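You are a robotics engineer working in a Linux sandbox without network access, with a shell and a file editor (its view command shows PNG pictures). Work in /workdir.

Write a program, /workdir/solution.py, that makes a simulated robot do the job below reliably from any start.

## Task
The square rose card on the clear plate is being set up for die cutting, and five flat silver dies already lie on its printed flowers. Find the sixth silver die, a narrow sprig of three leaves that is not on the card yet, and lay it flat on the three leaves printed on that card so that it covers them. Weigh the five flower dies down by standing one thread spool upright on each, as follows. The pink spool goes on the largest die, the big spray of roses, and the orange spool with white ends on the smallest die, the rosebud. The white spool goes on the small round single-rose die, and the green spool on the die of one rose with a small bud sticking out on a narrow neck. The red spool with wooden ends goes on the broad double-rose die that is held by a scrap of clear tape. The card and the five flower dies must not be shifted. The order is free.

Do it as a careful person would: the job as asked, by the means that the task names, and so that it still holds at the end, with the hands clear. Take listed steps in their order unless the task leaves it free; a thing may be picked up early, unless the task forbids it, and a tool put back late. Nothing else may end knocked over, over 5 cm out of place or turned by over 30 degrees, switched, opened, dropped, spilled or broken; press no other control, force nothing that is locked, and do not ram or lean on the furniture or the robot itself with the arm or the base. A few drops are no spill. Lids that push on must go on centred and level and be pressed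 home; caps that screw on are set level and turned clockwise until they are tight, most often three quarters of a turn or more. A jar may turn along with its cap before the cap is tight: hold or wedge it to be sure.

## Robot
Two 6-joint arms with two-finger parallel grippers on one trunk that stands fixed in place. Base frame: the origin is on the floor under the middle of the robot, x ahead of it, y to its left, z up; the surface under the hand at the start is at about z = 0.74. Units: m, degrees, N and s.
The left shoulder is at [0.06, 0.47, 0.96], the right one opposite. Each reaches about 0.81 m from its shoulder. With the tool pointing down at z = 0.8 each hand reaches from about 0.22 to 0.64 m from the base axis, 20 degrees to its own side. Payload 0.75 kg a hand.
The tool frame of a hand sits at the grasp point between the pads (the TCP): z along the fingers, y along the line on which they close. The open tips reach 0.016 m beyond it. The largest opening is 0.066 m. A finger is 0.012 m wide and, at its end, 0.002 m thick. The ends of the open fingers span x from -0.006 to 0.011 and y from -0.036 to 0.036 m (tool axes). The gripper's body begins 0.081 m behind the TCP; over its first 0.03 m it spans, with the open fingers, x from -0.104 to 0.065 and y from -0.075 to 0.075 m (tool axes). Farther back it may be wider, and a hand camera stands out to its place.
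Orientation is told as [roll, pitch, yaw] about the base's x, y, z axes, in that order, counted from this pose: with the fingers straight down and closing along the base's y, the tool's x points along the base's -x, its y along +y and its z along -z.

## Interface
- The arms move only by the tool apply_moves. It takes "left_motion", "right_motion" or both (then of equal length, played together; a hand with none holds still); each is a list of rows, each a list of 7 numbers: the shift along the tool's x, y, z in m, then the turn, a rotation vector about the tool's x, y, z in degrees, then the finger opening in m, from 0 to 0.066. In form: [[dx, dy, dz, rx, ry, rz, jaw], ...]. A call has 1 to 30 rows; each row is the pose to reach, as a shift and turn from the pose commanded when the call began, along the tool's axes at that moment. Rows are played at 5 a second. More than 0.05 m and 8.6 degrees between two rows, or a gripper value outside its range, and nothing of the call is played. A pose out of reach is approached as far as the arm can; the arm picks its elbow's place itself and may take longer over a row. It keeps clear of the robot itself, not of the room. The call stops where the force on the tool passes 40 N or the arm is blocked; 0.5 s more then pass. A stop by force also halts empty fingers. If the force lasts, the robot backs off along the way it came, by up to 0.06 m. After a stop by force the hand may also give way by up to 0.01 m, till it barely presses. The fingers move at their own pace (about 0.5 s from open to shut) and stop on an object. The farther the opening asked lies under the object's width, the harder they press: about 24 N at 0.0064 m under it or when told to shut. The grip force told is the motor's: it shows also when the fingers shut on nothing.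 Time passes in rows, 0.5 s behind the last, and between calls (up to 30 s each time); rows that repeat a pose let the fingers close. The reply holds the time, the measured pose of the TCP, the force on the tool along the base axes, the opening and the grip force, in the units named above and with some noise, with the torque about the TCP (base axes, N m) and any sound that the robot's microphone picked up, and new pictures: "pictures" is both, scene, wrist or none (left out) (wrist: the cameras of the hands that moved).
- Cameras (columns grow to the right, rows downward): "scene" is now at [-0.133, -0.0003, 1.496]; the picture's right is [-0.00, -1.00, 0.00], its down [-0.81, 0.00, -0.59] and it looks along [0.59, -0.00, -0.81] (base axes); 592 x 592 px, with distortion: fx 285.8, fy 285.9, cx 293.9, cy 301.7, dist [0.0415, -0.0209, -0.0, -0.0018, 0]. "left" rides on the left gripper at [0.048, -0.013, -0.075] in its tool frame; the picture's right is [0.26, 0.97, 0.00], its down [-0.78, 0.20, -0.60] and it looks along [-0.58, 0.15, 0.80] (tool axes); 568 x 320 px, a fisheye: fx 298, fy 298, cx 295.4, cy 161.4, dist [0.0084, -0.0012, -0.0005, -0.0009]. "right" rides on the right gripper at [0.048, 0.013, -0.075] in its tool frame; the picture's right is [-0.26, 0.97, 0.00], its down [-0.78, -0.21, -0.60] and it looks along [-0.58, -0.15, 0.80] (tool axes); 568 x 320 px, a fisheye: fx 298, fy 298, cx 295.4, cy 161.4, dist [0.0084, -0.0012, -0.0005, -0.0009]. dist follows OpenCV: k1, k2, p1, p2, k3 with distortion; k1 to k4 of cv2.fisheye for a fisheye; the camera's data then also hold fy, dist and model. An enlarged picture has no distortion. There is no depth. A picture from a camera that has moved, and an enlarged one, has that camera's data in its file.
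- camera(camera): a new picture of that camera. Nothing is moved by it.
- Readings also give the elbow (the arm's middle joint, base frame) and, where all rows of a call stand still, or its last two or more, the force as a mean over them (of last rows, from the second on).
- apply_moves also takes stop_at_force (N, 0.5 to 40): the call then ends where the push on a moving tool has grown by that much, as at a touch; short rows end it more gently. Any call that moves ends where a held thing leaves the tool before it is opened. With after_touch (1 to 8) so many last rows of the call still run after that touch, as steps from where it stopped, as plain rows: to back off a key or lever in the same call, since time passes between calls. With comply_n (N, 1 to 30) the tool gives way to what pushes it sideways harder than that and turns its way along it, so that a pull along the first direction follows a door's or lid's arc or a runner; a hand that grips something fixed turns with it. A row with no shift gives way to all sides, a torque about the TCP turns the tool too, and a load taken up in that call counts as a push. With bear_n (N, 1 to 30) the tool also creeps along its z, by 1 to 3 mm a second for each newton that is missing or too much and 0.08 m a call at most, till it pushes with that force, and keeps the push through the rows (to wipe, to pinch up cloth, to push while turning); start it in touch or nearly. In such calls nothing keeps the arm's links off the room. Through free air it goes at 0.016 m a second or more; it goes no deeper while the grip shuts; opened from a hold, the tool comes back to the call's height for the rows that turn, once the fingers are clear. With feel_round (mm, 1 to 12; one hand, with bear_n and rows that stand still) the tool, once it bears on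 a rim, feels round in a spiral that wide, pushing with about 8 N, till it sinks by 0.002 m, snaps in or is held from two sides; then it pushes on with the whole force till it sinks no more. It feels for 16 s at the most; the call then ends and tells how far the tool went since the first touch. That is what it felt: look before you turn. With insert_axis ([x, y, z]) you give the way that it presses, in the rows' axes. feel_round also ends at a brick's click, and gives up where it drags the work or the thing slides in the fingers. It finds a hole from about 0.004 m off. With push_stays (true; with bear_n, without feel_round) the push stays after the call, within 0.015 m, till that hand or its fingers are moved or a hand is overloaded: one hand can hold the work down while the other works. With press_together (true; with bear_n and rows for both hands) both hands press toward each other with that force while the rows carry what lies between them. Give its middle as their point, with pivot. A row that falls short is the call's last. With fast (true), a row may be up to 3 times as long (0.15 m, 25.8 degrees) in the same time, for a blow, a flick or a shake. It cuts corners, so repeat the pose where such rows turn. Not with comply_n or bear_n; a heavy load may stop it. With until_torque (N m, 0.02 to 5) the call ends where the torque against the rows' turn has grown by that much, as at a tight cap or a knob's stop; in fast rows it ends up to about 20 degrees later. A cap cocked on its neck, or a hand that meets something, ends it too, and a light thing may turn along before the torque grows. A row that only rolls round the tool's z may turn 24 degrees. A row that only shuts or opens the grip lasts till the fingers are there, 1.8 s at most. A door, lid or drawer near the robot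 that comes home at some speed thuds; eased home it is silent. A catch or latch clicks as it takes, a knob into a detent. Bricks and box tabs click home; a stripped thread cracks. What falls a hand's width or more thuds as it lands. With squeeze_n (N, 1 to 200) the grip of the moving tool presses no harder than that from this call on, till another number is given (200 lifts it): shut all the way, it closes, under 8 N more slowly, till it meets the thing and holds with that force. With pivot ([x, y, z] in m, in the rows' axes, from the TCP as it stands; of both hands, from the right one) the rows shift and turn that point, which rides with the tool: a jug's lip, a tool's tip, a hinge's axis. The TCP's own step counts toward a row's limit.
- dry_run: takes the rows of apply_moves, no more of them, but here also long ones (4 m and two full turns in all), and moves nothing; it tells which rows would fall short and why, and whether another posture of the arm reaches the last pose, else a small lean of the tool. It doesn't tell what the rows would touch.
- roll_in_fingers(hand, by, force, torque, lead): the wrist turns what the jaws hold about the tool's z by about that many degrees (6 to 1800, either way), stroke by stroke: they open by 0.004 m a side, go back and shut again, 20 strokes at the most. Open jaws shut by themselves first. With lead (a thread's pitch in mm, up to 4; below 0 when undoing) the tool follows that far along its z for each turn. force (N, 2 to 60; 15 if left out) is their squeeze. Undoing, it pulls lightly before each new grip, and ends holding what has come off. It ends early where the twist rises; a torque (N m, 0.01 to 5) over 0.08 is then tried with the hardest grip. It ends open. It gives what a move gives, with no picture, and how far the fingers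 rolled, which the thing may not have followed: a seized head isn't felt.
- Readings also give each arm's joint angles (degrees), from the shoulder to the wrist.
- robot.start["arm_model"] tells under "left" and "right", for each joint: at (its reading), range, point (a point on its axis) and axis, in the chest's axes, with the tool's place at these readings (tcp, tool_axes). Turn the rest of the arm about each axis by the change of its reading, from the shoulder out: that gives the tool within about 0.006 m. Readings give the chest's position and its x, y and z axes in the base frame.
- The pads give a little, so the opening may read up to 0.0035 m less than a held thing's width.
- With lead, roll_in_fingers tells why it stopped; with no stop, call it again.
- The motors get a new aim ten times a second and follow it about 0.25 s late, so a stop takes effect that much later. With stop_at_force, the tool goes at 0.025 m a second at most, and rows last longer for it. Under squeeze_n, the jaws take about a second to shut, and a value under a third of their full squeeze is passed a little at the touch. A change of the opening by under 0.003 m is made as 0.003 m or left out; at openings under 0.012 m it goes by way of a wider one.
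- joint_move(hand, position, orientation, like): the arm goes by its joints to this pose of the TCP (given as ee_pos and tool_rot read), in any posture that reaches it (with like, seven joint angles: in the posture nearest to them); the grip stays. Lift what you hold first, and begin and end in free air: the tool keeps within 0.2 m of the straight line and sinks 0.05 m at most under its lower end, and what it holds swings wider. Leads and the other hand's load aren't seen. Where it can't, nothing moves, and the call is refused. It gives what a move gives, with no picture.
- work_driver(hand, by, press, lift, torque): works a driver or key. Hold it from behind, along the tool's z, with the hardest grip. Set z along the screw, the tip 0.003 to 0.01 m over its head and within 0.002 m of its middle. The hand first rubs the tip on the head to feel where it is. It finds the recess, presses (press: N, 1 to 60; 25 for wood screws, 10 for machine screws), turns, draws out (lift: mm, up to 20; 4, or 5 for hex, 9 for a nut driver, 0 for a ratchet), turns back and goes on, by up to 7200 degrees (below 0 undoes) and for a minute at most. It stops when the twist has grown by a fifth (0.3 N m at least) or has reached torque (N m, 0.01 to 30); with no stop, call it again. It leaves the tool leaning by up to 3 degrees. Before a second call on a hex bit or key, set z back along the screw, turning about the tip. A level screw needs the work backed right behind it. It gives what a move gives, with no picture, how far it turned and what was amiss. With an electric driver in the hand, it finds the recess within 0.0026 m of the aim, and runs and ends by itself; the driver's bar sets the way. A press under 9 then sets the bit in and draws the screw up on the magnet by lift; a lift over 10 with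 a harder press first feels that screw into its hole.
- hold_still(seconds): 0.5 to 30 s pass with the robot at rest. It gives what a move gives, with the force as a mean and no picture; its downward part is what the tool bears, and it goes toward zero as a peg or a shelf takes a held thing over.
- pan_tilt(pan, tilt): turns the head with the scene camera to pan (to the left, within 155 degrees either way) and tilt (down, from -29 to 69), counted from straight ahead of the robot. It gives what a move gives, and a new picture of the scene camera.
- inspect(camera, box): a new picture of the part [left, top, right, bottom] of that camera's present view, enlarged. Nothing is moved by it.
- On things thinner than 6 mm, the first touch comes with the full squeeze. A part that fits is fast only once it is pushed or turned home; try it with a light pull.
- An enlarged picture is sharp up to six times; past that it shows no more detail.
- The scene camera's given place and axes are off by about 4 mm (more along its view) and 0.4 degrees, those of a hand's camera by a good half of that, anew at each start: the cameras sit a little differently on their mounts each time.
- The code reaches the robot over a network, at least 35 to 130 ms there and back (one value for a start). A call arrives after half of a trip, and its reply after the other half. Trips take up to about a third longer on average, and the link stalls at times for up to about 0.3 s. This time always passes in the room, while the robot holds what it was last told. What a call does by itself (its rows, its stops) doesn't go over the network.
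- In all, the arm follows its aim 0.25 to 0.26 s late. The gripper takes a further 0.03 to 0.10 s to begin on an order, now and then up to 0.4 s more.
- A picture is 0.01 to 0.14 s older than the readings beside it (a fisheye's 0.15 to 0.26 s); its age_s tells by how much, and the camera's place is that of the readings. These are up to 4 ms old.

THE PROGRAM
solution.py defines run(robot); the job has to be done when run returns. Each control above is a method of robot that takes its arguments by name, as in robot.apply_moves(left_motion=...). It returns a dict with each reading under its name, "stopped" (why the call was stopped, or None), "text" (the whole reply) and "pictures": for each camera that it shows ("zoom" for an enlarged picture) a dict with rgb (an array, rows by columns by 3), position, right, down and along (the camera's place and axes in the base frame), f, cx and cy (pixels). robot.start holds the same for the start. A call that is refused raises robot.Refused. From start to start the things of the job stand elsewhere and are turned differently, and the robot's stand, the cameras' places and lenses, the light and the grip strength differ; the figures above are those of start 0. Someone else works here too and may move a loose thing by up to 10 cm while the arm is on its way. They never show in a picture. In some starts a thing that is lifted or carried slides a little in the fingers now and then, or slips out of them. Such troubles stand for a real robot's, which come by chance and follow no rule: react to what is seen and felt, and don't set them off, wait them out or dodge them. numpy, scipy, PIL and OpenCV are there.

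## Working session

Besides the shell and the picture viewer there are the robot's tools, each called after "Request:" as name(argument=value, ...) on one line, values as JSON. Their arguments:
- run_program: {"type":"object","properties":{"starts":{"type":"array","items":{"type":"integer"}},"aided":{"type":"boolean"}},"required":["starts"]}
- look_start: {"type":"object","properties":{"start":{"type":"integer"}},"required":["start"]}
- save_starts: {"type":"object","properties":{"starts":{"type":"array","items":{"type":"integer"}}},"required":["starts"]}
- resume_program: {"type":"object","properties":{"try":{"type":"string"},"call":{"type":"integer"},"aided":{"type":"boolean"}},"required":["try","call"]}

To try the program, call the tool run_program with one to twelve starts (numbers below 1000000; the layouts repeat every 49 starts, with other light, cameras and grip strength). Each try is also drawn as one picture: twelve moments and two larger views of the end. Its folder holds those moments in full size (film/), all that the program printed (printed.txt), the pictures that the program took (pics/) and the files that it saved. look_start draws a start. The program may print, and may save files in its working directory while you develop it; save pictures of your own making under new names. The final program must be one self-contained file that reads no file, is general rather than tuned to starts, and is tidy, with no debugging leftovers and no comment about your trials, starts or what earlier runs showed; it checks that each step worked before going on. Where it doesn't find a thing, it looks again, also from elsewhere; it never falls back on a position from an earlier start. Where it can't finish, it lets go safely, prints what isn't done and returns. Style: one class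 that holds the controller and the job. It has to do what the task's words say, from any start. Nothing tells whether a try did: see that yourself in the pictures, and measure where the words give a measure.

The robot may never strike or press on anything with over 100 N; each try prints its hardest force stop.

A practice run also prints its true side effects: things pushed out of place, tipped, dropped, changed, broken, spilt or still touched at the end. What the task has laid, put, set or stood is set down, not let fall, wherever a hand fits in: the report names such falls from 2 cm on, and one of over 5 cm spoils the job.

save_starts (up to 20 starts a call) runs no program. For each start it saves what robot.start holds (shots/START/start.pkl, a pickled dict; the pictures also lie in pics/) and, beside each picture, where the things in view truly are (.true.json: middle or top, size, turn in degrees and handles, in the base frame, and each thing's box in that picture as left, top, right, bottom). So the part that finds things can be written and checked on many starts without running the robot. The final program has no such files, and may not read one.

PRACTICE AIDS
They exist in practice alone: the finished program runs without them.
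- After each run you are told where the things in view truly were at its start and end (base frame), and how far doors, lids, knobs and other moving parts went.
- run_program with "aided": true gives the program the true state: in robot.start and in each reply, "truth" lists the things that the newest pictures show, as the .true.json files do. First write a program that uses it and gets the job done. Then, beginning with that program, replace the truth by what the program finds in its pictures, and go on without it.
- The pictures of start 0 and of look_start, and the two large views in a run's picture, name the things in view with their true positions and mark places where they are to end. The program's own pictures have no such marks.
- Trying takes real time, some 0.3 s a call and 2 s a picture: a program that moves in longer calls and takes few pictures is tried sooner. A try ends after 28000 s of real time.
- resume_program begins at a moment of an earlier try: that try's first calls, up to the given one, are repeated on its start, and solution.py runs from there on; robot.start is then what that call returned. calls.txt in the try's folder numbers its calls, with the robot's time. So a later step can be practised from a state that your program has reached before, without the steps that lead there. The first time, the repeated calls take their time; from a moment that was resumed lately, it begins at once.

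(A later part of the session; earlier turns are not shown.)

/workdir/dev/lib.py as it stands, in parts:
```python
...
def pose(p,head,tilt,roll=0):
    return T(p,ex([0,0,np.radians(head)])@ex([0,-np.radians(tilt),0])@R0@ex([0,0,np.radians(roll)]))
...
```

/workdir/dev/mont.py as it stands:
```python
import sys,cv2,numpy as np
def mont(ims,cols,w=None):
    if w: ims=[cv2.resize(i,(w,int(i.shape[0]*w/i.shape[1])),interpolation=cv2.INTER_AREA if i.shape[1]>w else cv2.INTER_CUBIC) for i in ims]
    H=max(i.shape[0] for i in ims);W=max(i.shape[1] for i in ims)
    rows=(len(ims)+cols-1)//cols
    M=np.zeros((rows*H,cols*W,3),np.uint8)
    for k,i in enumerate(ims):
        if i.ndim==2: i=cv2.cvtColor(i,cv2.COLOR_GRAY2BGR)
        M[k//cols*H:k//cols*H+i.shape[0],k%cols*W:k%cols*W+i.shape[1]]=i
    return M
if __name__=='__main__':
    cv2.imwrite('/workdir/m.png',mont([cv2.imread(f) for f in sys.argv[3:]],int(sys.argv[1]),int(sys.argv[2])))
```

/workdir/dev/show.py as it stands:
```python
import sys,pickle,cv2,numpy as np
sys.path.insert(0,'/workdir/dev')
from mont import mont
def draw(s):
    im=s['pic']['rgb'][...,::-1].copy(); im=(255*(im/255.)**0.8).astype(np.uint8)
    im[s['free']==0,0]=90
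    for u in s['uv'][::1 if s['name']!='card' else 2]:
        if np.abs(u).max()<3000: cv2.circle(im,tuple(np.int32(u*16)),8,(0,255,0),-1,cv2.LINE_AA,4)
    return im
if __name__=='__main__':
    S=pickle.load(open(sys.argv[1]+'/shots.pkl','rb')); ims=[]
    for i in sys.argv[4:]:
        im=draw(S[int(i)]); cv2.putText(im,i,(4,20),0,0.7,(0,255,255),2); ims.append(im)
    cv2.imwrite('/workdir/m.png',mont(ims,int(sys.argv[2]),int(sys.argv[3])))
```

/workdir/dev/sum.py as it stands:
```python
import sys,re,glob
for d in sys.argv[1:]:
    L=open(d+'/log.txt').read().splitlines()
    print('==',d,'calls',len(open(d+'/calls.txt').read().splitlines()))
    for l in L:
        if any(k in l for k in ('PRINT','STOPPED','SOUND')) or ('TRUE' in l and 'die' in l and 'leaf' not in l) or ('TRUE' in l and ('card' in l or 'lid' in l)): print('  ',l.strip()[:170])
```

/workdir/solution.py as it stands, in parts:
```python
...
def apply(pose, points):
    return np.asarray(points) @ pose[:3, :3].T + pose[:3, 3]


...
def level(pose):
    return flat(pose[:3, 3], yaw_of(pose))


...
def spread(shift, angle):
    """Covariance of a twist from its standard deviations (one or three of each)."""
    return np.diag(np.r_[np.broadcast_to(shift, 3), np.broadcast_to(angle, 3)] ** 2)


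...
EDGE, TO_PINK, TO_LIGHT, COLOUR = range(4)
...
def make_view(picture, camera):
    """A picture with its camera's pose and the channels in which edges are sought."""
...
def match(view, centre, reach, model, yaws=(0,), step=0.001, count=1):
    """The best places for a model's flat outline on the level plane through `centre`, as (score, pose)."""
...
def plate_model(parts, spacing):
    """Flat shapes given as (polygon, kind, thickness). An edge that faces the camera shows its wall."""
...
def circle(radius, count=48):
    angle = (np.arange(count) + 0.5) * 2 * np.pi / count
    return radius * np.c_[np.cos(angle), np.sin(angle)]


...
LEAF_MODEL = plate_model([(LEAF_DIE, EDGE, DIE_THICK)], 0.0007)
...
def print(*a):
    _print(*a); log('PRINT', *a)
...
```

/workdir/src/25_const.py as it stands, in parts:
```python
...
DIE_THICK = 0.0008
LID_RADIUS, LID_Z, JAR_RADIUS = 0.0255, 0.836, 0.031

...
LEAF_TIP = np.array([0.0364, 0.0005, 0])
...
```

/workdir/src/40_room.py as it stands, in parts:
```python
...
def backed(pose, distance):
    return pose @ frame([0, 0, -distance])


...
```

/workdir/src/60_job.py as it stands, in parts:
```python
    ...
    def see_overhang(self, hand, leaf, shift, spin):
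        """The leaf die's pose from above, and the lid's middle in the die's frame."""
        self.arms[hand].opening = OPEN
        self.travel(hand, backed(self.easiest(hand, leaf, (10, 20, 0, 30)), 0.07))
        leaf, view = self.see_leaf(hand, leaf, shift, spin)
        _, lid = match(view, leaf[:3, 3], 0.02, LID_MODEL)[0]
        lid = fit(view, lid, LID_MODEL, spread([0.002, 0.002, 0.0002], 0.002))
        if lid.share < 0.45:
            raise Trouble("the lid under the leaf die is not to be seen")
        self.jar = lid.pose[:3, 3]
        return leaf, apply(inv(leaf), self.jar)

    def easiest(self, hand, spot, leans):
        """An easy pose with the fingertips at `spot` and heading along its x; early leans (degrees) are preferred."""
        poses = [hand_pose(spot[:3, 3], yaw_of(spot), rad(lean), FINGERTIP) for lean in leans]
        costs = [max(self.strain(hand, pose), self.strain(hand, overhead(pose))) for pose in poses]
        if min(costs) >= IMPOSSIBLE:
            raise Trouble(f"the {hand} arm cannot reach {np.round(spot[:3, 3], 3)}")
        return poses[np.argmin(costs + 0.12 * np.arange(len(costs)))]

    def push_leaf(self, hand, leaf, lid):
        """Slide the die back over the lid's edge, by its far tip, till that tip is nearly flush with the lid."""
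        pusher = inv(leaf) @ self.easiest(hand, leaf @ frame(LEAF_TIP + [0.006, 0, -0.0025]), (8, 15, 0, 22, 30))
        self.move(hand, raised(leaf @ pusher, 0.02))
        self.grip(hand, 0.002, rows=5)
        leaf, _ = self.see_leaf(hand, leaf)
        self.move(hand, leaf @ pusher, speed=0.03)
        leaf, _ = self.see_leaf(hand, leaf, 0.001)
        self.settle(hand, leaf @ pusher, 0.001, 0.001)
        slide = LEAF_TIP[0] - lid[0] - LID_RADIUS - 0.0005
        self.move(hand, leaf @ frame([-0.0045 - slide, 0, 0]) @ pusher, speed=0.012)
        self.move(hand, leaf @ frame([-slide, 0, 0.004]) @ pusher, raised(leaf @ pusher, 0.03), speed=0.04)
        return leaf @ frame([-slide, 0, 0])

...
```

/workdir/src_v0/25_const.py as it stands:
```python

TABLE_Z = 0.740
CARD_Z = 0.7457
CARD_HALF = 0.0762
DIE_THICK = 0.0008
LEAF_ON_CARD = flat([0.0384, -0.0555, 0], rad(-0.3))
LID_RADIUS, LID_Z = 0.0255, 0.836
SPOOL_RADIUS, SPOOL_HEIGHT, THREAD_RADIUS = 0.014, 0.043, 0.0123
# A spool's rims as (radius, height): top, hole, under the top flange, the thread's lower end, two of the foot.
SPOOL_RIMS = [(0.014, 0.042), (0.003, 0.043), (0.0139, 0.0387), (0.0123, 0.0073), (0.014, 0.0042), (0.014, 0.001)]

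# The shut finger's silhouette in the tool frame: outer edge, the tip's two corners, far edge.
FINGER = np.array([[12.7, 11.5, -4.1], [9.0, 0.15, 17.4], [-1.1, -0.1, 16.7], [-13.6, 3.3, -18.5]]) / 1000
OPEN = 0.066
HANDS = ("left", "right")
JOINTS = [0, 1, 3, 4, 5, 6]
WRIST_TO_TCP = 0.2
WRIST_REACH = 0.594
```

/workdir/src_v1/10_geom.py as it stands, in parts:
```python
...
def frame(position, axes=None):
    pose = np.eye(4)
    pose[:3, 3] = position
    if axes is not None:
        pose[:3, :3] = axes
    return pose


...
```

Request:
run_program(starts=[3,4,5,15], aided=true)

```text
start 3: the program ran to its end; ended at 252 s after 179 calls; force stops 0; side effects: none; picture: runs/019_start3/film.png
truly, at the start (base frame, m): leaf trio die middle [0.521, -0.201, 0.837], turned -90.0 degrees; leaves printed on the pink topper top [0.525, -0.006, 0.746], turned -92.0 degrees; thread spool middle [0.334, 0.269, 0.762], turned -31.0 degrees; rose spray die middle [0.47, 0.071, 0.746], turned -92.0 degrees; thread spool middle [0.316, -0.114, 0.762], turned -130.0 degrees; rose and bud die middle [0.444, 0.012, 0.746], turned -92.0 degrees; thread spool middle [0.334, 0.149, 0.762], turned 7.0 degrees; double rose die middle [0.528, 0.093, 0.746], turned -92.0 degrees; thread spool middle [0.452, 0.262, 0.762], turned 8.0 degrees; single rose die middle [0.54, 0.036, 0.746], turned -92.0 degrees; thread spool middle [0.308, 0.052, 0.762], turned 130.0 degrees; rosebud die middle [0.492, 0.002, 0.746], turned -92.0 degrees; bead jar lid middle [0.52, -0.2, 0.829], turned -90.0 degrees; bead jar middle [0.52, -0.2, 0.786], turned -90.0 degrees; brown non-stick liner middle [0.474, 0.084, 0.74], turned -90.0 degrees; lamp head middle [0.627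, 0.213, 1.196], turned to -0.0 degrees (shut 0.0, open 60.0)
truly, at the end (base frame, m): leaf trio die middle [0.521, -0.201, 0.837], turned -90.0 degrees; thread spool middle [0.466, 0.074, 0.768], turned -20.0 degrees; rose spray die middle [0.47, 0.071, 0.746], turned -92.0 degrees; thread spool middle [0.441, 0.008, 0.768], turned -84.0 degrees; rose and bud die middle [0.444, 0.012, 0.746], turned -92.0 degrees; thread spool middle [0.524, 0.095, 0.768], turned 9.0 degrees; double rose die middle [0.528, 0.093, 0.746], turned -92.0 degrees; thread spool middle [0.539, 0.038, 0.768], turned 24.0 degrees; single rose die middle [0.54, 0.036, 0.746], turned -92.0 degrees; thread spool middle [0.491, 0.007, 0.768], turned 103.0 degrees; rosebud die middle [0.492, 0.002, 0.746], turned -92.0 degrees; frosted plastic shim middle [0.341, 0.474, 0.74], turned -52.0 degrees; bead jar lid middle [0.52, -0.2, 0.829], turned -90.0 degrees; bead jar middle [0.52, -0.2, 0.786], turned -90.0 degrees; clear grid ruler middle [0.585, 0.424, 0.741], turned 23.0 degrees; lamp head middle [0.627, 0.213, 1.196], turned to -0.0 degrees (shut 0.0, open 60.0)
truly, parts that move: lamp head turns from 0 (shut) to 60 (open) degrees: -0 at the start, -0 to -0 on the way, -0 at the end; lamp switch turns from -9 (shut) to 9 (open) degrees: 9 at the start, 9 to 9 on the way, 9 at the end
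the lid under the leaf die is not to be seen
the lid under the leaf die is not to be seen
the lid under the leaf die is not to be seen
the lid under the leaf die is not to be seen
the lid under the leaf die is not to be seen
the lid under the leaf die is not to be seen
Not done: the leaf die is not on its print

start 4: the program ran to its end; ended at 233 s after 169 calls; force stops 0; side effects: none; picture: runs/019_start4/film.png
truly, at the start (base frame, m): leaf trio die middle [0.471, -0.301, 0.837], turned -90.0 degrees; leaves printed on the pink topper top [0.475, -0.106, 0.746], turned -92.0 degrees; thread spool middle [0.242, 0.082, 0.762], turned 159.0 degrees; rose spray die middle [0.42, -0.029, 0.746], turned -92.0 degrees; thread spool middle [0.276, -0.217, 0.762], turned 149.0 degrees; rose and bud die middle [0.394, -0.088, 0.746], turned -92.0 degrees; thread spool middle [0.27, 0.018, 0.762], turned -155.0 degrees; double rose die middle [0.478, -0.007, 0.746], turned -92.0 degrees; thread spool middle [0.38, 0.198, 0.762], turned -17.0 degrees; single rose die middle [0.49, -0.064, 0.746], turned -92.0 degrees; thread spool middle [0.263, -0.121, 0.762], turned 105.0 degrees; rosebud die middle [0.442, -0.098, 0.746], turned -92.0 degrees; bead jar lid middle [0.47, -0.3, 0.829], turned -90.0 degrees; bead jar middle [0.47, -0.3, 0.786], turned -90.0 degrees; lamp head middle [0.577, 0.113, 1.196], turned to -0.0 degrees (shut 0.0, open 60.0); scored cutting plate middle [0.418, -0.049, 0.744], turned -91.0 degrees
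truly, at the end (base frame, m): leaf trio die middle [0.471, -0.301, 0.837], turned -90.0 degrees; thread spool middle [0.417, -0.027, 0.768], turned 88.0 degrees; rose spray die middle [0.42, -0.029, 0.746], turned -92.0 degrees; thread spool middle [0.392, -0.092, 0.768], turned 88.0 degrees; rose and bud die middle [0.394, -0.088, 0.746], turned -92.0 degrees; thread spool middle [0.476, -0.008, 0.768], turned -109.0 degrees; double rose die middle [0.478, -0.007, 0.746], turned -92.0 degrees; thread spool middle [0.489, -0.062, 0.768], turned 32.0 degrees; single rose die middle [0.49, -0.064, 0.746], turned -92.0 degrees; thread spool middle [0.441, -0.094, 0.768], turned 40.0 degrees; rosebud die middle [0.442, -0.098, 0.746], turned -92.0 degrees; bead jar lid middle [0.47, -0.3, 0.829], turned -90.0 degrees; frosted plastic shim middle [0.29, 0.374, 0.74], turned -52.0 degrees; bead jar middle [0.47, -0.3, 0.786], turned -90.0 degrees; clear grid ruler middle [0.535, 0.324, 0.741], turned 23.0 degrees; smooth top plate middle [0.315, 0.655, 0.742], turned -1.0 degrees
truly, parts that move: lamp head turns from 0 (shut) to 60 (open) degrees: -0 at the start, -0 to -0 on the way, -0 at the end; lamp switch turns from -9 (shut) to 9 (open) degrees: 9 at the start, 9 to 9 on the way, 9 at the end
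the lid under the leaf die is not to be seen
the lid under the leaf die is not to be seen
the lid under the leaf die is not to be seen
the lid under the leaf die is not to be seen
the lid under the leaf die is not to be seen
the lid under the leaf die is not to be seen
Not done: the leaf die is not on its print

start 5: the program ran to its end; ended at 261 s after 178 calls; force stops 0; side effects: none; picture: runs/019_start5/film.png
truly, at the start (base frame, m): leaf trio die middle [0.521, -0.251, 0.837], turned -90.0 degrees; leaves printed on the pink topper top [0.525, -0.056, 0.746], turned -92.0 degrees; thread spool middle [0.296, 0.212, 0.762], turned -104.0 degrees; rose spray die middle [0.47, 0.021, 0.746], turned -92.0 degrees; thread spool middle [0.348, -0.177, 0.762], turned -91.0 degrees; rose and bud die middle [0.444, -0.038, 0.746], turned -92.0 degrees; thread spool middle [0.324, 0.148, 0.762], turned 138.0 degrees; double rose die middle [0.528, 0.043, 0.746], turned -92.0 degrees; thread spool middle [0.388, 0.229, 0.762], turned -52.0 degrees; single rose die middle [0.54, -0.014, 0.746], turned -92.0 degrees; thread spool middle [0.313, -0.041, 0.762], turned 102.0 degrees; rosebud die middle [0.492, -0.048, 0.746], turned -92.0 degrees; brown non-stick liner middle [0.474, 0.034, 0.74], turned -90.0 degrees; scored cutting plate middle [0.468, 0.001, 0.744], turned -91.0 degrees; lamp head middle [0.627, 0.163, 1.196], turned to -0.0 degrees (shut 0.0, open 60.0); pink rose topper card middle [0.489, 0.001, 0.746], turned -92.0 degrees
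truly, at the end (base frame, m): leaf trio die middle [0.521, -0.251, 0.837], turned -90.0 degrees; leaves printed on the pink topper top [0.525, -0.056, 0.746], turned -92.0 degrees; thread spool middle [0.467, 0.024, 0.768], turned -54.0 degrees; rose spray die middle [0.47, 0.021, 0.746], turned -92.0 degrees; thread spool middle [0.444, -0.041, 0.768], turned -108.0 degrees; rose and bud die middle [0.444, -0.038, 0.746], turned -92.0 degrees; thread spool middle [0.528, 0.041, 0.768], turned 176.0 degrees; double rose die middle [0.528, 0.043, 0.746], turned -92.0 degrees; thread spool middle [0.541, -0.011, 0.768], turned 0.0 degrees; single rose die middle [0.54, -0.014, 0.746], turned -92.0 degrees; thread spool middle [0.491, -0.043, 0.768], turned 77.0 degrees; rosebud die middle [0.492, -0.048, 0.746], turned -92.0 degrees; frosted plastic shim middle [0.34, 0.424, 0.74], turned -52.0 degrees; bead jar lid middle [0.52, -0.25, 0.829], turned -90.0 degrees; bead jar middle [0.52, -0.25, 0.786], turned -90.0 degrees; clear grid ruler middle [0.585, 0.374, 0.741], turned 23.0 degrees
truly, parts that move: lamp head turns from 0 (shut) to 60 (open) degrees: -0 at the start, -0 to -0 on the way, -0 at the end; lamp switch turns from -9 (shut) to 9 (open) degrees: 9 at the start, 9 to 9 on the way, 9 at the end
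the lid under the leaf die is not to be seen
the lid under the leaf die is not to be seen
the lid under the leaf die is not to be seen
the lid under the leaf die is not to be seen
the lid under the leaf die is not to be seen
the lid under the leaf die is not to be seen
Not done: the leaf die is not on its print

start 15: the program ran to its end; ended at 308 s after 218 calls; force stops 0; side effects: none; picture: runs/019_start15/film.png
truly, at the start (base frame, m): leaf trio die middle [0.571, -0.301, 0.837], turned -90.0 degrees; leaves printed on the pink topper top [0.575, -0.106, 0.746], turned -92.0 degrees; thread spool middle [0.397, 0.192, 0.762], turned 112.0 degrees; rose spray die middle [0.52, -0.029, 0.746], turned -92.0 degrees; thread spool middle [0.367, -0.222, 0.762], turned 9.0 degrees; rose and bud die middle [0.494, -0.088, 0.746], turned -92.0 degrees; thread spool middle [0.367, 0.071, 0.762], turned -94.0 degrees; double rose die middle [0.578, -0.007, 0.746], turned -92.0 degrees; thread spool middle [0.482, 0.156, 0.762], turned 138.0 degrees; single rose die middle [0.59, -0.064, 0.746], turned -92.0 degrees; thread spool middle [0.353, -0.064, 0.762], turned -140.0 degrees; rosebud die middle [0.542, -0.098, 0.746], turned -92.0 degrees; brown non-stick liner middle [0.524, -0.016, 0.74], turned -90.0 degrees; scored cutting plate middle [0.518, -0.049, 0.744], turned -91.0 degrees; pink rose topper card middle [0.539, -0.049, 0.746], turned -92.0 degrees; pink silicone mat middle [0.558, -0.038, 0.741], turned -90.0 degrees
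truly, at the end (base frame, m): leaf trio die middle [0.561, -0.306, 0.837], turned -92.0 degrees; leaves printed on the pink topper top [0.575, -0.106, 0.746], turned -92.0 degrees; thread spool middle [0.516, -0.026, 0.768], turned 154.0 degrees; rose spray die middle [0.52, -0.029, 0.746], turned -92.0 degrees; thread spool middle [0.492, -0.092, 0.768], turned -8.0 degrees; rose and bud die middle [0.494, -0.088, 0.746], turned -92.0 degrees; thread spool middle [0.579, -0.002, 0.768], turned -147.0 degrees; double rose die middle [0.578, -0.007, 0.746], turned -92.0 degrees; thread spool middle [0.589, -0.064, 0.768], turned 77.0 degrees; single rose die middle [0.59, -0.064, 0.746], turned -92.0 degrees; thread spool middle [0.541, -0.094, 0.768], turned -156.0 degrees; frosted plastic shim middle [0.391, 0.374, 0.74], turned -52.0 degrees; bead jar lid middle [0.57, -0.3, 0.829], turned -90.0 degrees; bead jar middle [0.57, -0.3, 0.786], turned -90.0 degrees; smooth top plate middle [0.415, 0.655, 0.742], turned -2.0 degrees; clear grid ruler middle [0.635, 0.324, 0.741], turned 23.0 degrees
truly, parts that move: lamp switch turns from -9 (shut) to 9 (open) degrees: 9 at the start, 9 to 9 on the way, 9 at the end
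the lid under the leaf die is not to be seen
the lid under the leaf die is not to be seen
the lid under the leaf die is not to be seen
the lid under the leaf die is not to be seen
the lid under the leaf die is not to be seen
the lid under the leaf die is not to be seen
the white spool is not where it was seen
Not done: the leaf die is not on its print
```

```bash
cd /workdir && python3 dev/sum.py runs/019* | grep -v "the lid under"; for d in runs/019*; do grep -E "#[0-9]+ (lid|leaf)" $d/log.txt | head -4 | cut -c1-120; done; python3 - <<'E'
import sys,pickle,glob,cv2; sys.path.insert(0,'dev')
from show import *
ims=[]
for d in sorted(glob.glob('runs/019*'))+['runs/018_start2','runs/016_start0']:
    S=[s for s in pickle.load(open(d+'/shots.pkl','rb')) if s['name']=='lid']
    ims.append(draw(S[-1]))
cv2.imwrite('m.png',mont(ims,3,500))
E
```

```text
== runs/019_start15 calls 218
   PRINT the white spool is not where it was seen
   PRINT Not done: the leaf die is not on its print
== runs/019_start3 calls 179
   PRINT Not done: the leaf die is not on its print
== runs/019_start4 calls 169
   PRINT Not done: the leaf die is not on its print
== runs/019_start5 calls 178
   PRINT Not done: the leaf die is not on its print
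   #13 leaf 0.88 n199 d [-2.8  0.4  0.3] [ 0.   0.  -1.5] at [ 560.1 -301.8  836.3] yaw 28.5 tilt 0.0
   #14 lid 0.44 n48 d [-0.5  0.6 -0.2] [-0.  0.  0.] at [ 558.7 -300.2  836.1] yaw -0.0 tilt 0.0
   #20 leaf 0.87 n204 d [-2.9  0.7  0.3] [ 0.   0.  -1.6] at [ 559.9 -301.6  836.3] yaw 28.4 tilt 0.0
   #21 lid 0.41 n49 d [ 0.5  0.6 -0.1] [-0.   0.1  0. ] at [ 558.4 -300.   836.2] yaw -0.0 tilt 0.1
   #14 leaf 0.83 n212 d [ 1.8 -1.2  0.6] [-0.   0.1 -1.8] at [ 518.2 -202.5  836.6] yaw 28.2 tilt 0.1
   #15 lid 0.33 n39 d [ 1.   1.2 -0.1] [ 0. -0.  0.] at [ 518.2 -200.3  836.4] yaw 0.0 tilt 0.0
   #22 leaf 0.87 n215 d [ 1.8 -1.2  0.8] [-0.   0.1 -1.9] at [ 518.2 -202.5  836.8] yaw 28.1 tilt 0.1
   #23 lid 0.33 n39 d [ 0.9  1.2 -0.1] [-0.  0.  0.] at [ 518.1 -200.3  836.7] yaw 0.0 tilt 0.0
   #14 leaf 0.88 n211 d [-1.9 -1.2  0.6] [ 0.   0.1 -1.4] at [ 468.2 -302.8  836.6] yaw 28.6 tilt 0.1
   #15 lid 0.32 n38 d [ 1.8  1.3 -0.1] [-0.  0.  0.] at [ 468.  -300.5  836.5] yaw 0.0 tilt 0.0
   #22 leaf 0.88 n214 d [-1.7 -1.3  1. ] [ 0.   0.1 -1.5] at [ 468.3 -302.8  837. ] yaw 28.5 tilt 0.1
   #23 lid 0.27 n32 d [ 1.9  1.3 -0.1] [ 0. -0.  0.] at [ 468.2 -300.5  836.9] yaw 0.0 tilt 0.0
   #14 leaf 0.87 n211 d [-0.4  0.5  1.2] [ 0.   0.  -1.8] at [ 519.  -257.4  837.2] yaw 28.2 tilt 0.0
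   #15 lid 0.28 n33 d [-2.2  0.   0. ] [ 0. -0. -0.] at [ 514.7 -256.4  837.2] yaw -0.0 tilt 0.0
   #22 leaf 0.86 n214 d [-0.6  0.6  1.2] [-0.   0.  -1.7] at [ 518.8 -257.4  837.2] yaw 28.3 tilt 0.0
   #23 lid 0.29 n35 d [-2.2 -0.3 -0. ] [-0.  0.  0.] at [ 514.5 -256.8  837.2] yaw 0.0 tilt 0.0
```

View /workdir/m.png

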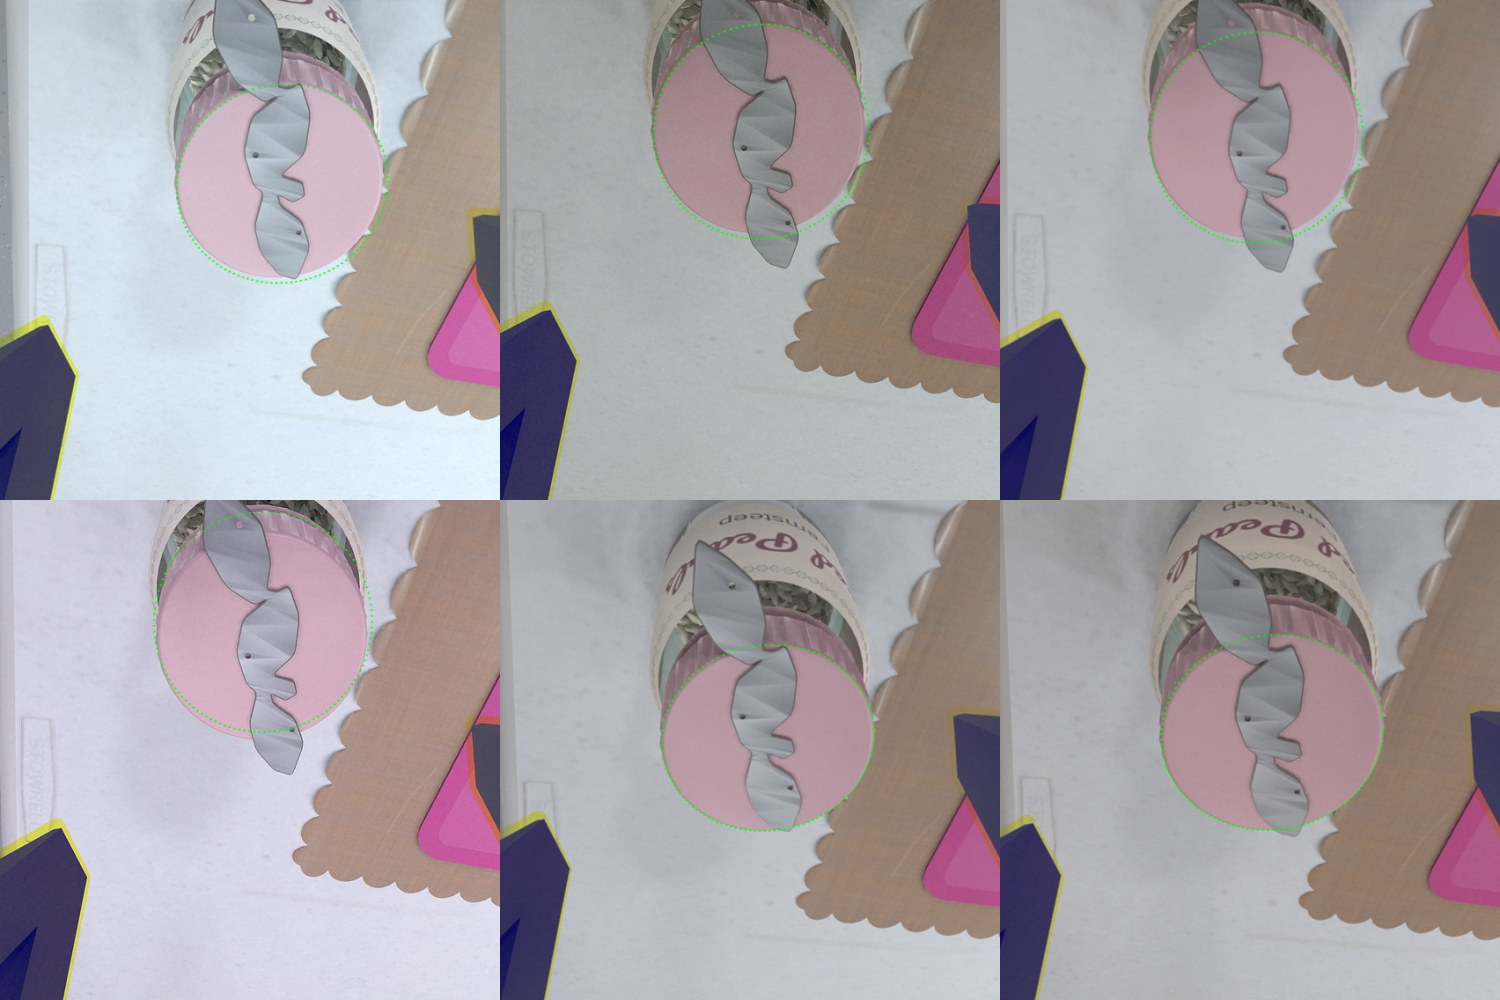

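```bash
cd /workdir && cat > dev/t19.py <<'E'
import sys,pickle,glob; sys.path.insert(0,'/workdir'); sys.path.insert(0,'/workdir/dev')
from solution import *
import solution, builtins; F=solution._fit; print=builtins.print
np.set_printoptions(precision=2,suppress=True,linewidth=170)
data=[]
for d in sorted(glob.glob('runs/019*'))+['runs/018_start2','runs/016_start0']:
    S=pickle.load(open(d+'/shots.pkl','rb')); I=[i for i,s in enumerate(S) if s['name']=='lid']
    for i in (I[0],I[-1]):
        s=S[i-1]; w=make_view(s['pic'],s['camera']); w.free=s['free']; leaf=level(F(w,s['pose'],LEAF_MODEL,spread(0.003,[.004,.004,.03])).pose); data.append((w,leaf))
for R in (0.0238,0.0242,0.0246,0.025):
    M=plate_model([(circle(R,120),COLOUR,0)],0.002); o=[]
    for w,leaf in data:
        sc,g=match(w,leaf[:3,3],0.02,M)[0]; r=F(w,g,M,spread([0.002,0.002,0.0002],0.002)); o.append((r.share,*apply(inv(leaf),r.pose[:3,3])[:2]*1000,sc))
    print(R); print(np.array(o).T)
E
python3 dev/t19.py; grep -B12 -A12 "PRINT the white" runs/019_start15/log.txt | cut -c1-140
```

```text
0.0238
[[ 0.31  0.33  0.33  0.34  0.33  0.34  0.23  0.26  0.23  0.36  0.3   0.28]
 [-0.94 10.81 -0.92 -0.93 -1.   -0.93 -1.62 -0.9  -0.99 10.67 -1.08  7.79]
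 [ 2.32  0.41  2.19  2.18  2.15  2.26  1.8   2.31  2.25  0.17  2.2   1.98]
 [ 0.37  0.5   0.45  0.43  0.39  0.39  0.35  0.35  0.41  0.53  0.41  0.47]]
0.0242
[[ 0.28  0.57  0.39  0.34  0.33  0.33  0.28  0.37  0.38  0.57  0.34  0.4 ]
 [-0.34 10.83 -0.35 -0.36 -0.2  -0.23 -0.36 -0.15 -0.26 10.42 -0.44  8.32]
 [ 2.45  1.11  2.34  2.31  2.36  2.37  2.37  2.33  2.31  0.93  2.43  2.13]
 [ 0.41  0.55  0.48  0.46  0.44  0.43  0.38  0.39  0.46  0.59  0.47  0.53]]
0.0246
[[ 0.51  0.64  0.61  0.57  0.6   0.59  0.62  0.61  0.6   0.7   0.57  0.63]
 [-0.34 10.75 -0.16 -0.16 -0.19 -0.19 -0.42 -0.44 -0.28 10.53 -0.28  8.57]
 [ 1.73  1.68  1.8   1.78  1.84  1.85  1.67  1.67  1.83  1.5   1.82  1.58]
 [ 0.42  0.57  0.5   0.47  0.45  0.45  0.4   0.41  0.48  0.61  0.5   0.56]]
0.025
[[ 0.65  0.61  0.66  0.64  0.63  0.61  0.65  0.65  0.64  0.62  0.64  0.63]
 [-0.51 10.51 -0.46 -0.45 -0.52 -0.53 -0.49 -0.51 -0.58 10.31 -0.58  8.32]
 [ 1.61  1.46  1.58  1.56  1.61  1.62  1.6   1.61  1.6   1.24  1.59  1.37]
 [ 0.43  0.57  0.49  0.46  0.45  0.45  0.41  0.42  0.5   0.59  0.51  0.56]]
  grip c69 t98 ('left', 0.03) 0.0299
   #59 other 0.90 n76 d [-0.5 -1.3  1.9] [ 0.1 -0.1  0.2] at [497.  -14.6 894.2] yaw 131.8 tilt 159.3
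  grip c71 t100 ('left', 0.066) 0.066
   #60 other 0.90 n76 d [-1.2 -1.1  3.5] [ 0.  -0.1  0.2] at [498.5 -15.8 899.8] yaw 131.9 tilt 159.0
   #61 card 0.67 n611 d [ 4.8 -8.   8.1] [-0.8 -0.7 -2.5] at [535.1 -56.7 753.8] yaw -4.8 tilt 1.1
  move c74 t103 l to [475.3 -25.3 849.6] miss [-0.6  1.2 -1. ] h-23 l30
   #62 card 0.72 n651 d [ 0.6 -0.5 -3. ] [-0.  -0.1 -0.3] at [531.2 -49.  742.7] yaw -2.6 tilt 0.1
  move c76 t107 l to [459.6 168.  859.9] miss [2.1 0.2 2.4] h-37 l14
   #63 spool 0.78 n138 d [-2.2  0.2 -4. ] [-0.3 -0.4 -0. ] at [473.2 156.2 736.3] yaw 0.0 tilt 0.5
      TRUE thread spool (0.538, 0.147, 0.762, 140.0, 0)
  move c78 t109 l to [466.5 161.3 810.3] miss [-0.1  0.5  0.1] h-37 l14
   #64 spool 0.29 n54 d [7.2 1.8 9.4] [-0.7  0.2 -0. ] at [480.4 158.  745.7] yaw -0.0 tilt 0.8
PRINT the white spool is not where it was seen
  move c80 t113 l to [ 320.   366.6 1000. ] miss [-1.2  0.4 -2.2] h-31 l0
survey c82 t113 w(531,146) r(361,72) o(347,-63) p(391,192) g(360,-221)
route c82 t113 white left cost 0.4 [ 14.  -34.5] [360.3  -1.7 740.3]
  move c83 t118 l to [514.8 157.7 859.9] miss [-0.4 -0.2  0. ] h-34 l14
   #70 spool 0.81 n141 d [-1.8  1.3 -2.5] [-0.4 -0.5 -0. ] at [529.3 147.8 737.8] yaw 0.0 tilt 0.7
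  move c85 t121 l to [522.4 152.6 811.8] miss [-0.1  1.5 -1.4] h-34 l14
   #71 spool 0.74 n132 d [ 0.2  0.4 -1. ] [-0.4 -0.2  0. ] at [529.5 148.2 736.8] yaw 0.0 tilt 0.4
  move c87 t123 l to [530.1 147.8 774. ] miss [-0.8  0.5 -0.7] h-34 l14
   #72 spool 0.79 n141 d [ 0.2  0.5 -0.2] [-0.5  0.1  0. ] at [529.7 148.7 736.6] yaw -0.0 tilt 0.5
  settle c88 t123 l to [530.3 148.3 773.7] miss [-0.6  1.  -0.9] h-34 l14
      TRUE thread spool (0.538, 0.146, 0.762, 140.0, 0)
  grip c89 t125 ('left', 0) 0.0231
```

```bash
cd /workdir && sed -i 's/LID_RADIUS, LID_Z, JAR_RADIUS = 0.0255/LID_RADIUS, LID_Z, JAR_RADIUS = 0.0248/' src/25_const.py && python3 - <<'E'
s=open('/workdir/src/60_job.py').read()
s=s.replace("backed(self.easiest(hand, leaf, (10, 20, 0, 30)), 0.07)","backed(self.easiest(hand, leaf @ frame([-0.02, 0, 0]), (10, 20, 0, 30)), 0.055)")
s=s.replace("if lid.share < 0.45:","if lid.share < 0.4:")
s=s.replace("slide = LEAF_TIP[0] - lid[0] - LID_RADIUS - 0.0005","slide = LEAF_TIP[0] - lid[0] - LID_RADIUS - 0.001")
open('/workdir/src/60_job.py','w').write(s)
E
./build.sh dev/dbg.py
```

```text
(no output)
```

Request:
run_program(starts=[6,7,8,9], aided=true)

```text
start 6: the program ran to its end; ended at 294 s after 222 calls; force stops 0; side effects: die leaves was dropped, not set down; picture: runs/020_start6/film.png
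truly, at the start (base frame, m): leaf trio die middle [0.521, -0.251, 0.837], turned -90.0 degrees; leaves printed on the pink topper top [0.525, -0.056, 0.746], turned -92.0 degrees; thread spool middle [0.322, 0.175, 0.762], turned -95.0 degrees; rose spray die middle [0.47, 0.021, 0.746], turned -92.0 degrees; thread spool middle [0.333, -0.134, 0.762], turned 92.0 degrees; rose and bud die middle [0.444, -0.038, 0.746], turned -92.0 degrees; thread spool middle [0.315, 0.113, 0.762], turned -155.0 degrees; double rose die middle [0.528, 0.043, 0.746], turned -92.0 degrees; thread spool middle [0.401, 0.232, 0.762], turned -82.0 degrees; single rose die middle [0.54, -0.014, 0.746], turned -92.0 degrees; thread spool middle [0.306, -0.06, 0.762], turned -43.0 degrees; rosebud die middle [0.492, -0.048, 0.746], turned -92.0 degrees; bead jar lid middle [0.52, -0.25, 0.829], turned -90.0 degrees; lamp head middle [0.627, 0.163, 1.196], turned to -0.0 degrees (shut 0.0, open 60.0); bead jar middle [0.52, -0.25, 0.786], turned -90.0 degrees; brown non-stick liner middle [0.474, 0.034, 0.74], turned -90.0 degrees
truly, at the end (base frame, m): leaf trio die middle [0.537, -0.187, 0.741], turned 99.0 degrees; leaves printed on the pink topper top [0.525, -0.056, 0.746], turned -92.0 degrees; thread spool middle [0.467, 0.025, 0.768], turned -85.0 degrees; rose spray die middle [0.47, 0.022, 0.746], turned -92.0 degrees; thread spool middle [0.441, -0.043, 0.768], turned 70.0 degrees; rose and bud die middle [0.444, -0.038, 0.746], turned -92.0 degrees; thread spool middle [0.531, 0.047, 0.768], turned -123.0 degrees; double rose die middle [0.525, 0.047, 0.746], turned -92.0 degrees; thread spool middle [0.54, -0.012, 0.768], turned -137.0 degrees; single rose die middle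 [0.54, -0.014, 0.746], turned -92.0 degrees; thread spool middle [0.493, -0.043, 0.768], turned -67.0 degrees; rosebud die middle [0.492, -0.048, 0.746], turned -92.0 degrees; frosted plastic shim middle [0.341, 0.424, 0.74], turned -52.0 degrees; bead jar lid middle [0.52, -0.249, 0.829], turned -91.0 degrees; bead jar middle [0.52, -0.249, 0.786], turned -91.0 degrees; clear grid ruler middle [0.585, 0.374, 0.741], turned 23.0 degrees
truly, parts that move: lamp head turns from 0 (shut) to 60 (open) degrees: -0 at the start, -0 to -0 on the way, -0 at the end; lamp switch turns from -9 (shut) to 9 (open) degrees: 9 at the start, 9 to 9 on the way, 9 at the end
the right arm was stopped: stopped in row 7 (right hand): the held thing left the tool; the commanded pose is now the measured one
the left arm cannot reach [ 0.5 -0.1  0.7]
the left arm cannot reach [ 0.5 -0.1  0.7]
the left arm cannot reach [ 0.5 -0.1  0.7]
the left arm cannot reach [ 0.5 -0.1  0.7]
the left arm cannot reach [ 0.5 -0.1  0.7]
the white spool is not where it was seen
Not done: the leaf die is not on its print

start 7: the program ran to its end; ended at 240 s after 178 calls; force stops 0; side effects: none; picture: runs/020_start7/film.png
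truly, at the start (base frame, m): leaf trio die middle [0.471, -0.251, 0.837], turned -90.0 degrees; leaves printed on the pink topper top [0.475, -0.056, 0.746], turned -92.0 degrees; thread spool middle [0.283, 0.24, 0.762], turned 115.0 degrees; rose spray die middle [0.42, 0.021, 0.746], turned -92.0 degrees; thread spool middle [0.277, -0.088, 0.762], turned 132.0 degrees; rose and bud die middle [0.394, -0.038, 0.746], turned -92.0 degrees; thread spool middle [0.283, 0.156, 0.762], turned -16.0 degrees; double rose die middle [0.478, 0.043, 0.746], turned -92.0 degrees; thread spool middle [0.344, 0.209, 0.762], turned -29.0 degrees; single rose die middle [0.49, -0.014, 0.746], turned -92.0 degrees; thread spool middle [0.275, -0.02, 0.762], turned -174.0 degrees; rosebud die middle [0.442, -0.048, 0.746], turned -92.0 degrees; bead jar lid middle [0.47, -0.25, 0.829], turned -90.0 degrees; lamp head middle [0.577, 0.163, 1.196], turned to -0.0 degrees (shut 0.0, open 60.0); bead jar middle [0.47, -0.25, 0.786], turned -90.0 degrees; brown non-stick liner middle [0.424, 0.034, 0.74], turned -90.0 degrees
truly, at the end (base frame, m): leaf trio die middle [0.475, -0.056, 0.746], turned -92.0 degrees; thread spool middle [0.417, 0.022, 0.768], turned 90.0 degrees; rose spray die middle [0.42, 0.021, 0.746], turned -92.0 degrees; thread spool middle [0.392, -0.043, 0.768], turned -166.0 degrees; rose and bud die middle [0.394, -0.039, 0.746], turned -92.0 degrees; thread spool middle [0.476, 0.043, 0.768], turned 14.0 degrees; double rose die middle [0.478, 0.043, 0.746], turned -92.0 degrees; thread spool middle [0.489, -0.014, 0.768], turned -75.0 degrees; single rose die middle [0.49, -0.015, 0.746], turned -92.0 degrees; thread spool middle [0.44, -0.042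, 0.768], turned 130.0 degrees; rosebud die middle [0.441, -0.044, 0.746], turned -92.0 degrees; bead jar lid middle [0.47, -0.25, 0.829], turned -90.0 degrees; frosted plastic shim middle [0.291, 0.424, 0.74], turned -52.0 degrees; bead jar middle [0.47, -0.25, 0.786], turned -90.0 degrees; clear grid ruler middle [0.535, 0.374, 0.741], turned 23.0 degrees; lamp switch middle [0.611, 0.258, 0.786], turned to 9.0 degrees (shut -9.0, open 9.0)
truly, parts that move: lamp head turns from 0 (shut) to 60 (open) degrees: -0 at the start, -0 to -0 on the way, -0 at the end; lamp switch turns from -9 (shut) to 9 (open) degrees: 9 at the start, 9 to 9 on the way, 9 at the end

start 8: the program ran to its end; ended at 247 s after 183 calls; force stops 1, the hardest at 40 N; side effects: none; picture: runs/020_start8/film.png
truly, at the start (base frame, m): leaf trio die middle [0.571, -0.201, 0.837], turned -90.0 degrees; leaves printed on the pink topper top [0.575, -0.006, 0.746], turned -92.0 degrees; thread spool middle [0.364, 0.29, 0.762], turned 24.0 degrees; rose spray die middle [0.52, 0.071, 0.746], turned -92.0 degrees; thread spool middle [0.364, -0.053, 0.762], turned -93.0 degrees; rose and bud die middle [0.494, 0.012, 0.746], turned -92.0 degrees; thread spool middle [0.358, 0.125, 0.762], turned -124.0 degrees; double rose die middle [0.578, 0.093, 0.746], turned -92.0 degrees; thread spool middle [0.425, 0.296, 0.762], turned -142.0 degrees; single rose die middle [0.59, 0.036, 0.746], turned -92.0 degrees; thread spool middle [0.352, 0.052, 0.762], turned -78.0 degrees; rosebud die middle [0.542, 0.002, 0.746], turned -92.0 degrees; brown non-stick liner middle [0.524, 0.084, 0.74], turned -90.0 degrees; scored cutting plate middle [0.518, 0.051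, 0.744], turned -91.0 degrees; lamp head middle [0.677, 0.213, 1.196], turned to -0.0 degrees (shut 0.0, open 60.0); pink rose topper card middle [0.539, 0.051, 0.746], turned -92.0 degrees
truly, at the end (base frame, m): leaf trio die middle [0.575, -0.005, 0.746], turned -92.0 degrees; thread spool middle [0.516, 0.072, 0.768], turned -6.0 degrees; rose spray die middle [0.52, 0.071, 0.746], turned -92.0 degrees; thread spool middle [0.492, 0.008, 0.768], turned -60.0 degrees; rose and bud die middle [0.494, 0.011, 0.746], turned -92.0 degrees; thread spool middle [0.58, 0.095, 0.768], turned -90.0 degrees; double rose die middle [0.578, 0.093, 0.746], turned -92.0 degrees; thread spool middle [0.589, 0.037, 0.768], turned 155.0 degrees; single rose die middle [0.591, 0.036, 0.746], turned -92.0 degrees; thread spool middle [0.541, 0.005, 0.768], turned -94.0 degrees; rosebud die middle [0.543, 0.003, 0.746], turned -92.0 degrees; frosted plastic shim middle [0.391, 0.474, 0.74], turned -52.0 degrees; bead jar lid middle [0.57, -0.2, 0.829], turned -90.0 degrees; bead jar middle [0.57, -0.2, 0.786], turned -90.0 degrees; clear grid ruler middle [0.635, 0.424, 0.741], turned 23.0 degrees; brown non-stick liner middle [0.524, 0.084, 0.74], turned -90.0 degrees
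truly, parts that move: lamp head turns from 0 (shut) to 60 (open) degrees: -0 at the start, -0 to -0 on the way, -0 at the end
the left arm was stopped: stopped in row 3 (left hand): the force on the tool passed its limit at 40 N (the readings are from after the stop); the commanded pose is now the measured one

start 9: the program ran to its end; ended at 295 s after 210 calls; force stops 0; side effects: die leaves was dropped, not set down; picture: runs/020_start9/film.png
truly, at the start (base frame, m): leaf trio die middle [0.521, -0.251, 0.837], turned -90.0 degrees; leaves printed on the pink topper top [0.525, -0.056, 0.746], turned -92.0 degrees; thread spool middle [0.309, 0.158, 0.762], turned -41.0 degrees; rose spray die middle [0.47, 0.021, 0.746], turned -92.0 degrees; thread spool middle [0.311, -0.162, 0.762], turned 131.0 degrees; rose and bud die middle [0.444, -0.038, 0.746], turned -92.0 degrees; thread spool middle [0.331, 0.089, 0.762], turned 56.0 degrees; double rose die middle [0.528, 0.043, 0.746], turned -92.0 degrees; thread spool middle [0.369, 0.201, 0.762], turned -88.0 degrees; single rose die middle [0.54, -0.014, 0.746], turned -92.0 degrees; thread spool middle [0.304, -0.014, 0.762], turned 78.0 degrees; rosebud die middle [0.492, -0.048, 0.746], turned -92.0 degrees; lamp head middle [0.627, 0.163, 1.196], turned to -0.0 degrees (shut 0.0, open 60.0); brown non-stick liner middle [0.474, 0.034, 0.74], turned -90.0 degrees; scored cutting plate middle [0.468, 0.001, 0.744], turned -91.0 degrees; pink rose topper card middle [0.489, 0.001, 0.746], turned -92.0 degrees
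truly, at the end (base frame, m): leaf trio die middle [0.512, -0.158, 0.741], turned 113.0 degrees; leaves printed on the pink topper top [0.525, -0.056, 0.746], turned -92.0 degrees; thread spool middle [0.468, 0.021, 0.768], turned 3.0 degrees; rose spray die middle [0.47, 0.021, 0.746], turned -92.0 degrees; thread spool middle [0.444, -0.041, 0.768], turned 90.0 degrees; rose and bud die middle [0.444, -0.038, 0.746], turned -92.0 degrees; thread spool middle [0.527, 0.042, 0.768], turned 65.0 degrees; double rose die middle [0.529, 0.046, 0.746], turned -92.0 degrees; thread spool middle [0.538, -0.012, 0.768], turned -33.0 degrees; single rose die middle [0.54, -0.015, 0.746], turned -92.0 degrees; thread spool middle [0.49, -0.045, 0.768], turned 38.0 degrees; rosebud die middle [0.492, -0.048, 0.746], turned -92.0 degrees; frosted plastic shim middle [0.34, 0.424, 0.74], turned -52.0 degrees; bead jar lid middle [0.52, -0.25, 0.829], turned -90.0 degrees; bead jar middle [0.52, -0.25, 0.786], turned -90.0 degrees; clear grid ruler middle [0.585, 0.374, 0.741], turned 23.0 degrees
truly, parts that move: lamp head turns from 0 (shut) to 60 (open) degrees: -0 at the start, -0 to -0 on the way, -0 at the end
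the right arm was stopped: stopped in row 9 (right hand): the held thing left the tool; the commanded pose is now the measured one
the left arm cannot reach [ 0.5 -0.1  0.7]
the leaf die is not where it was seen
the left arm cannot reach [ 0.5 -0.1  0.7]
the left arm cannot reach [ 0.5 -0.1  0.7]
the left arm cannot reach [ 0.5 -0.1  0.7]
Not done: the leaf die is not on its print
```

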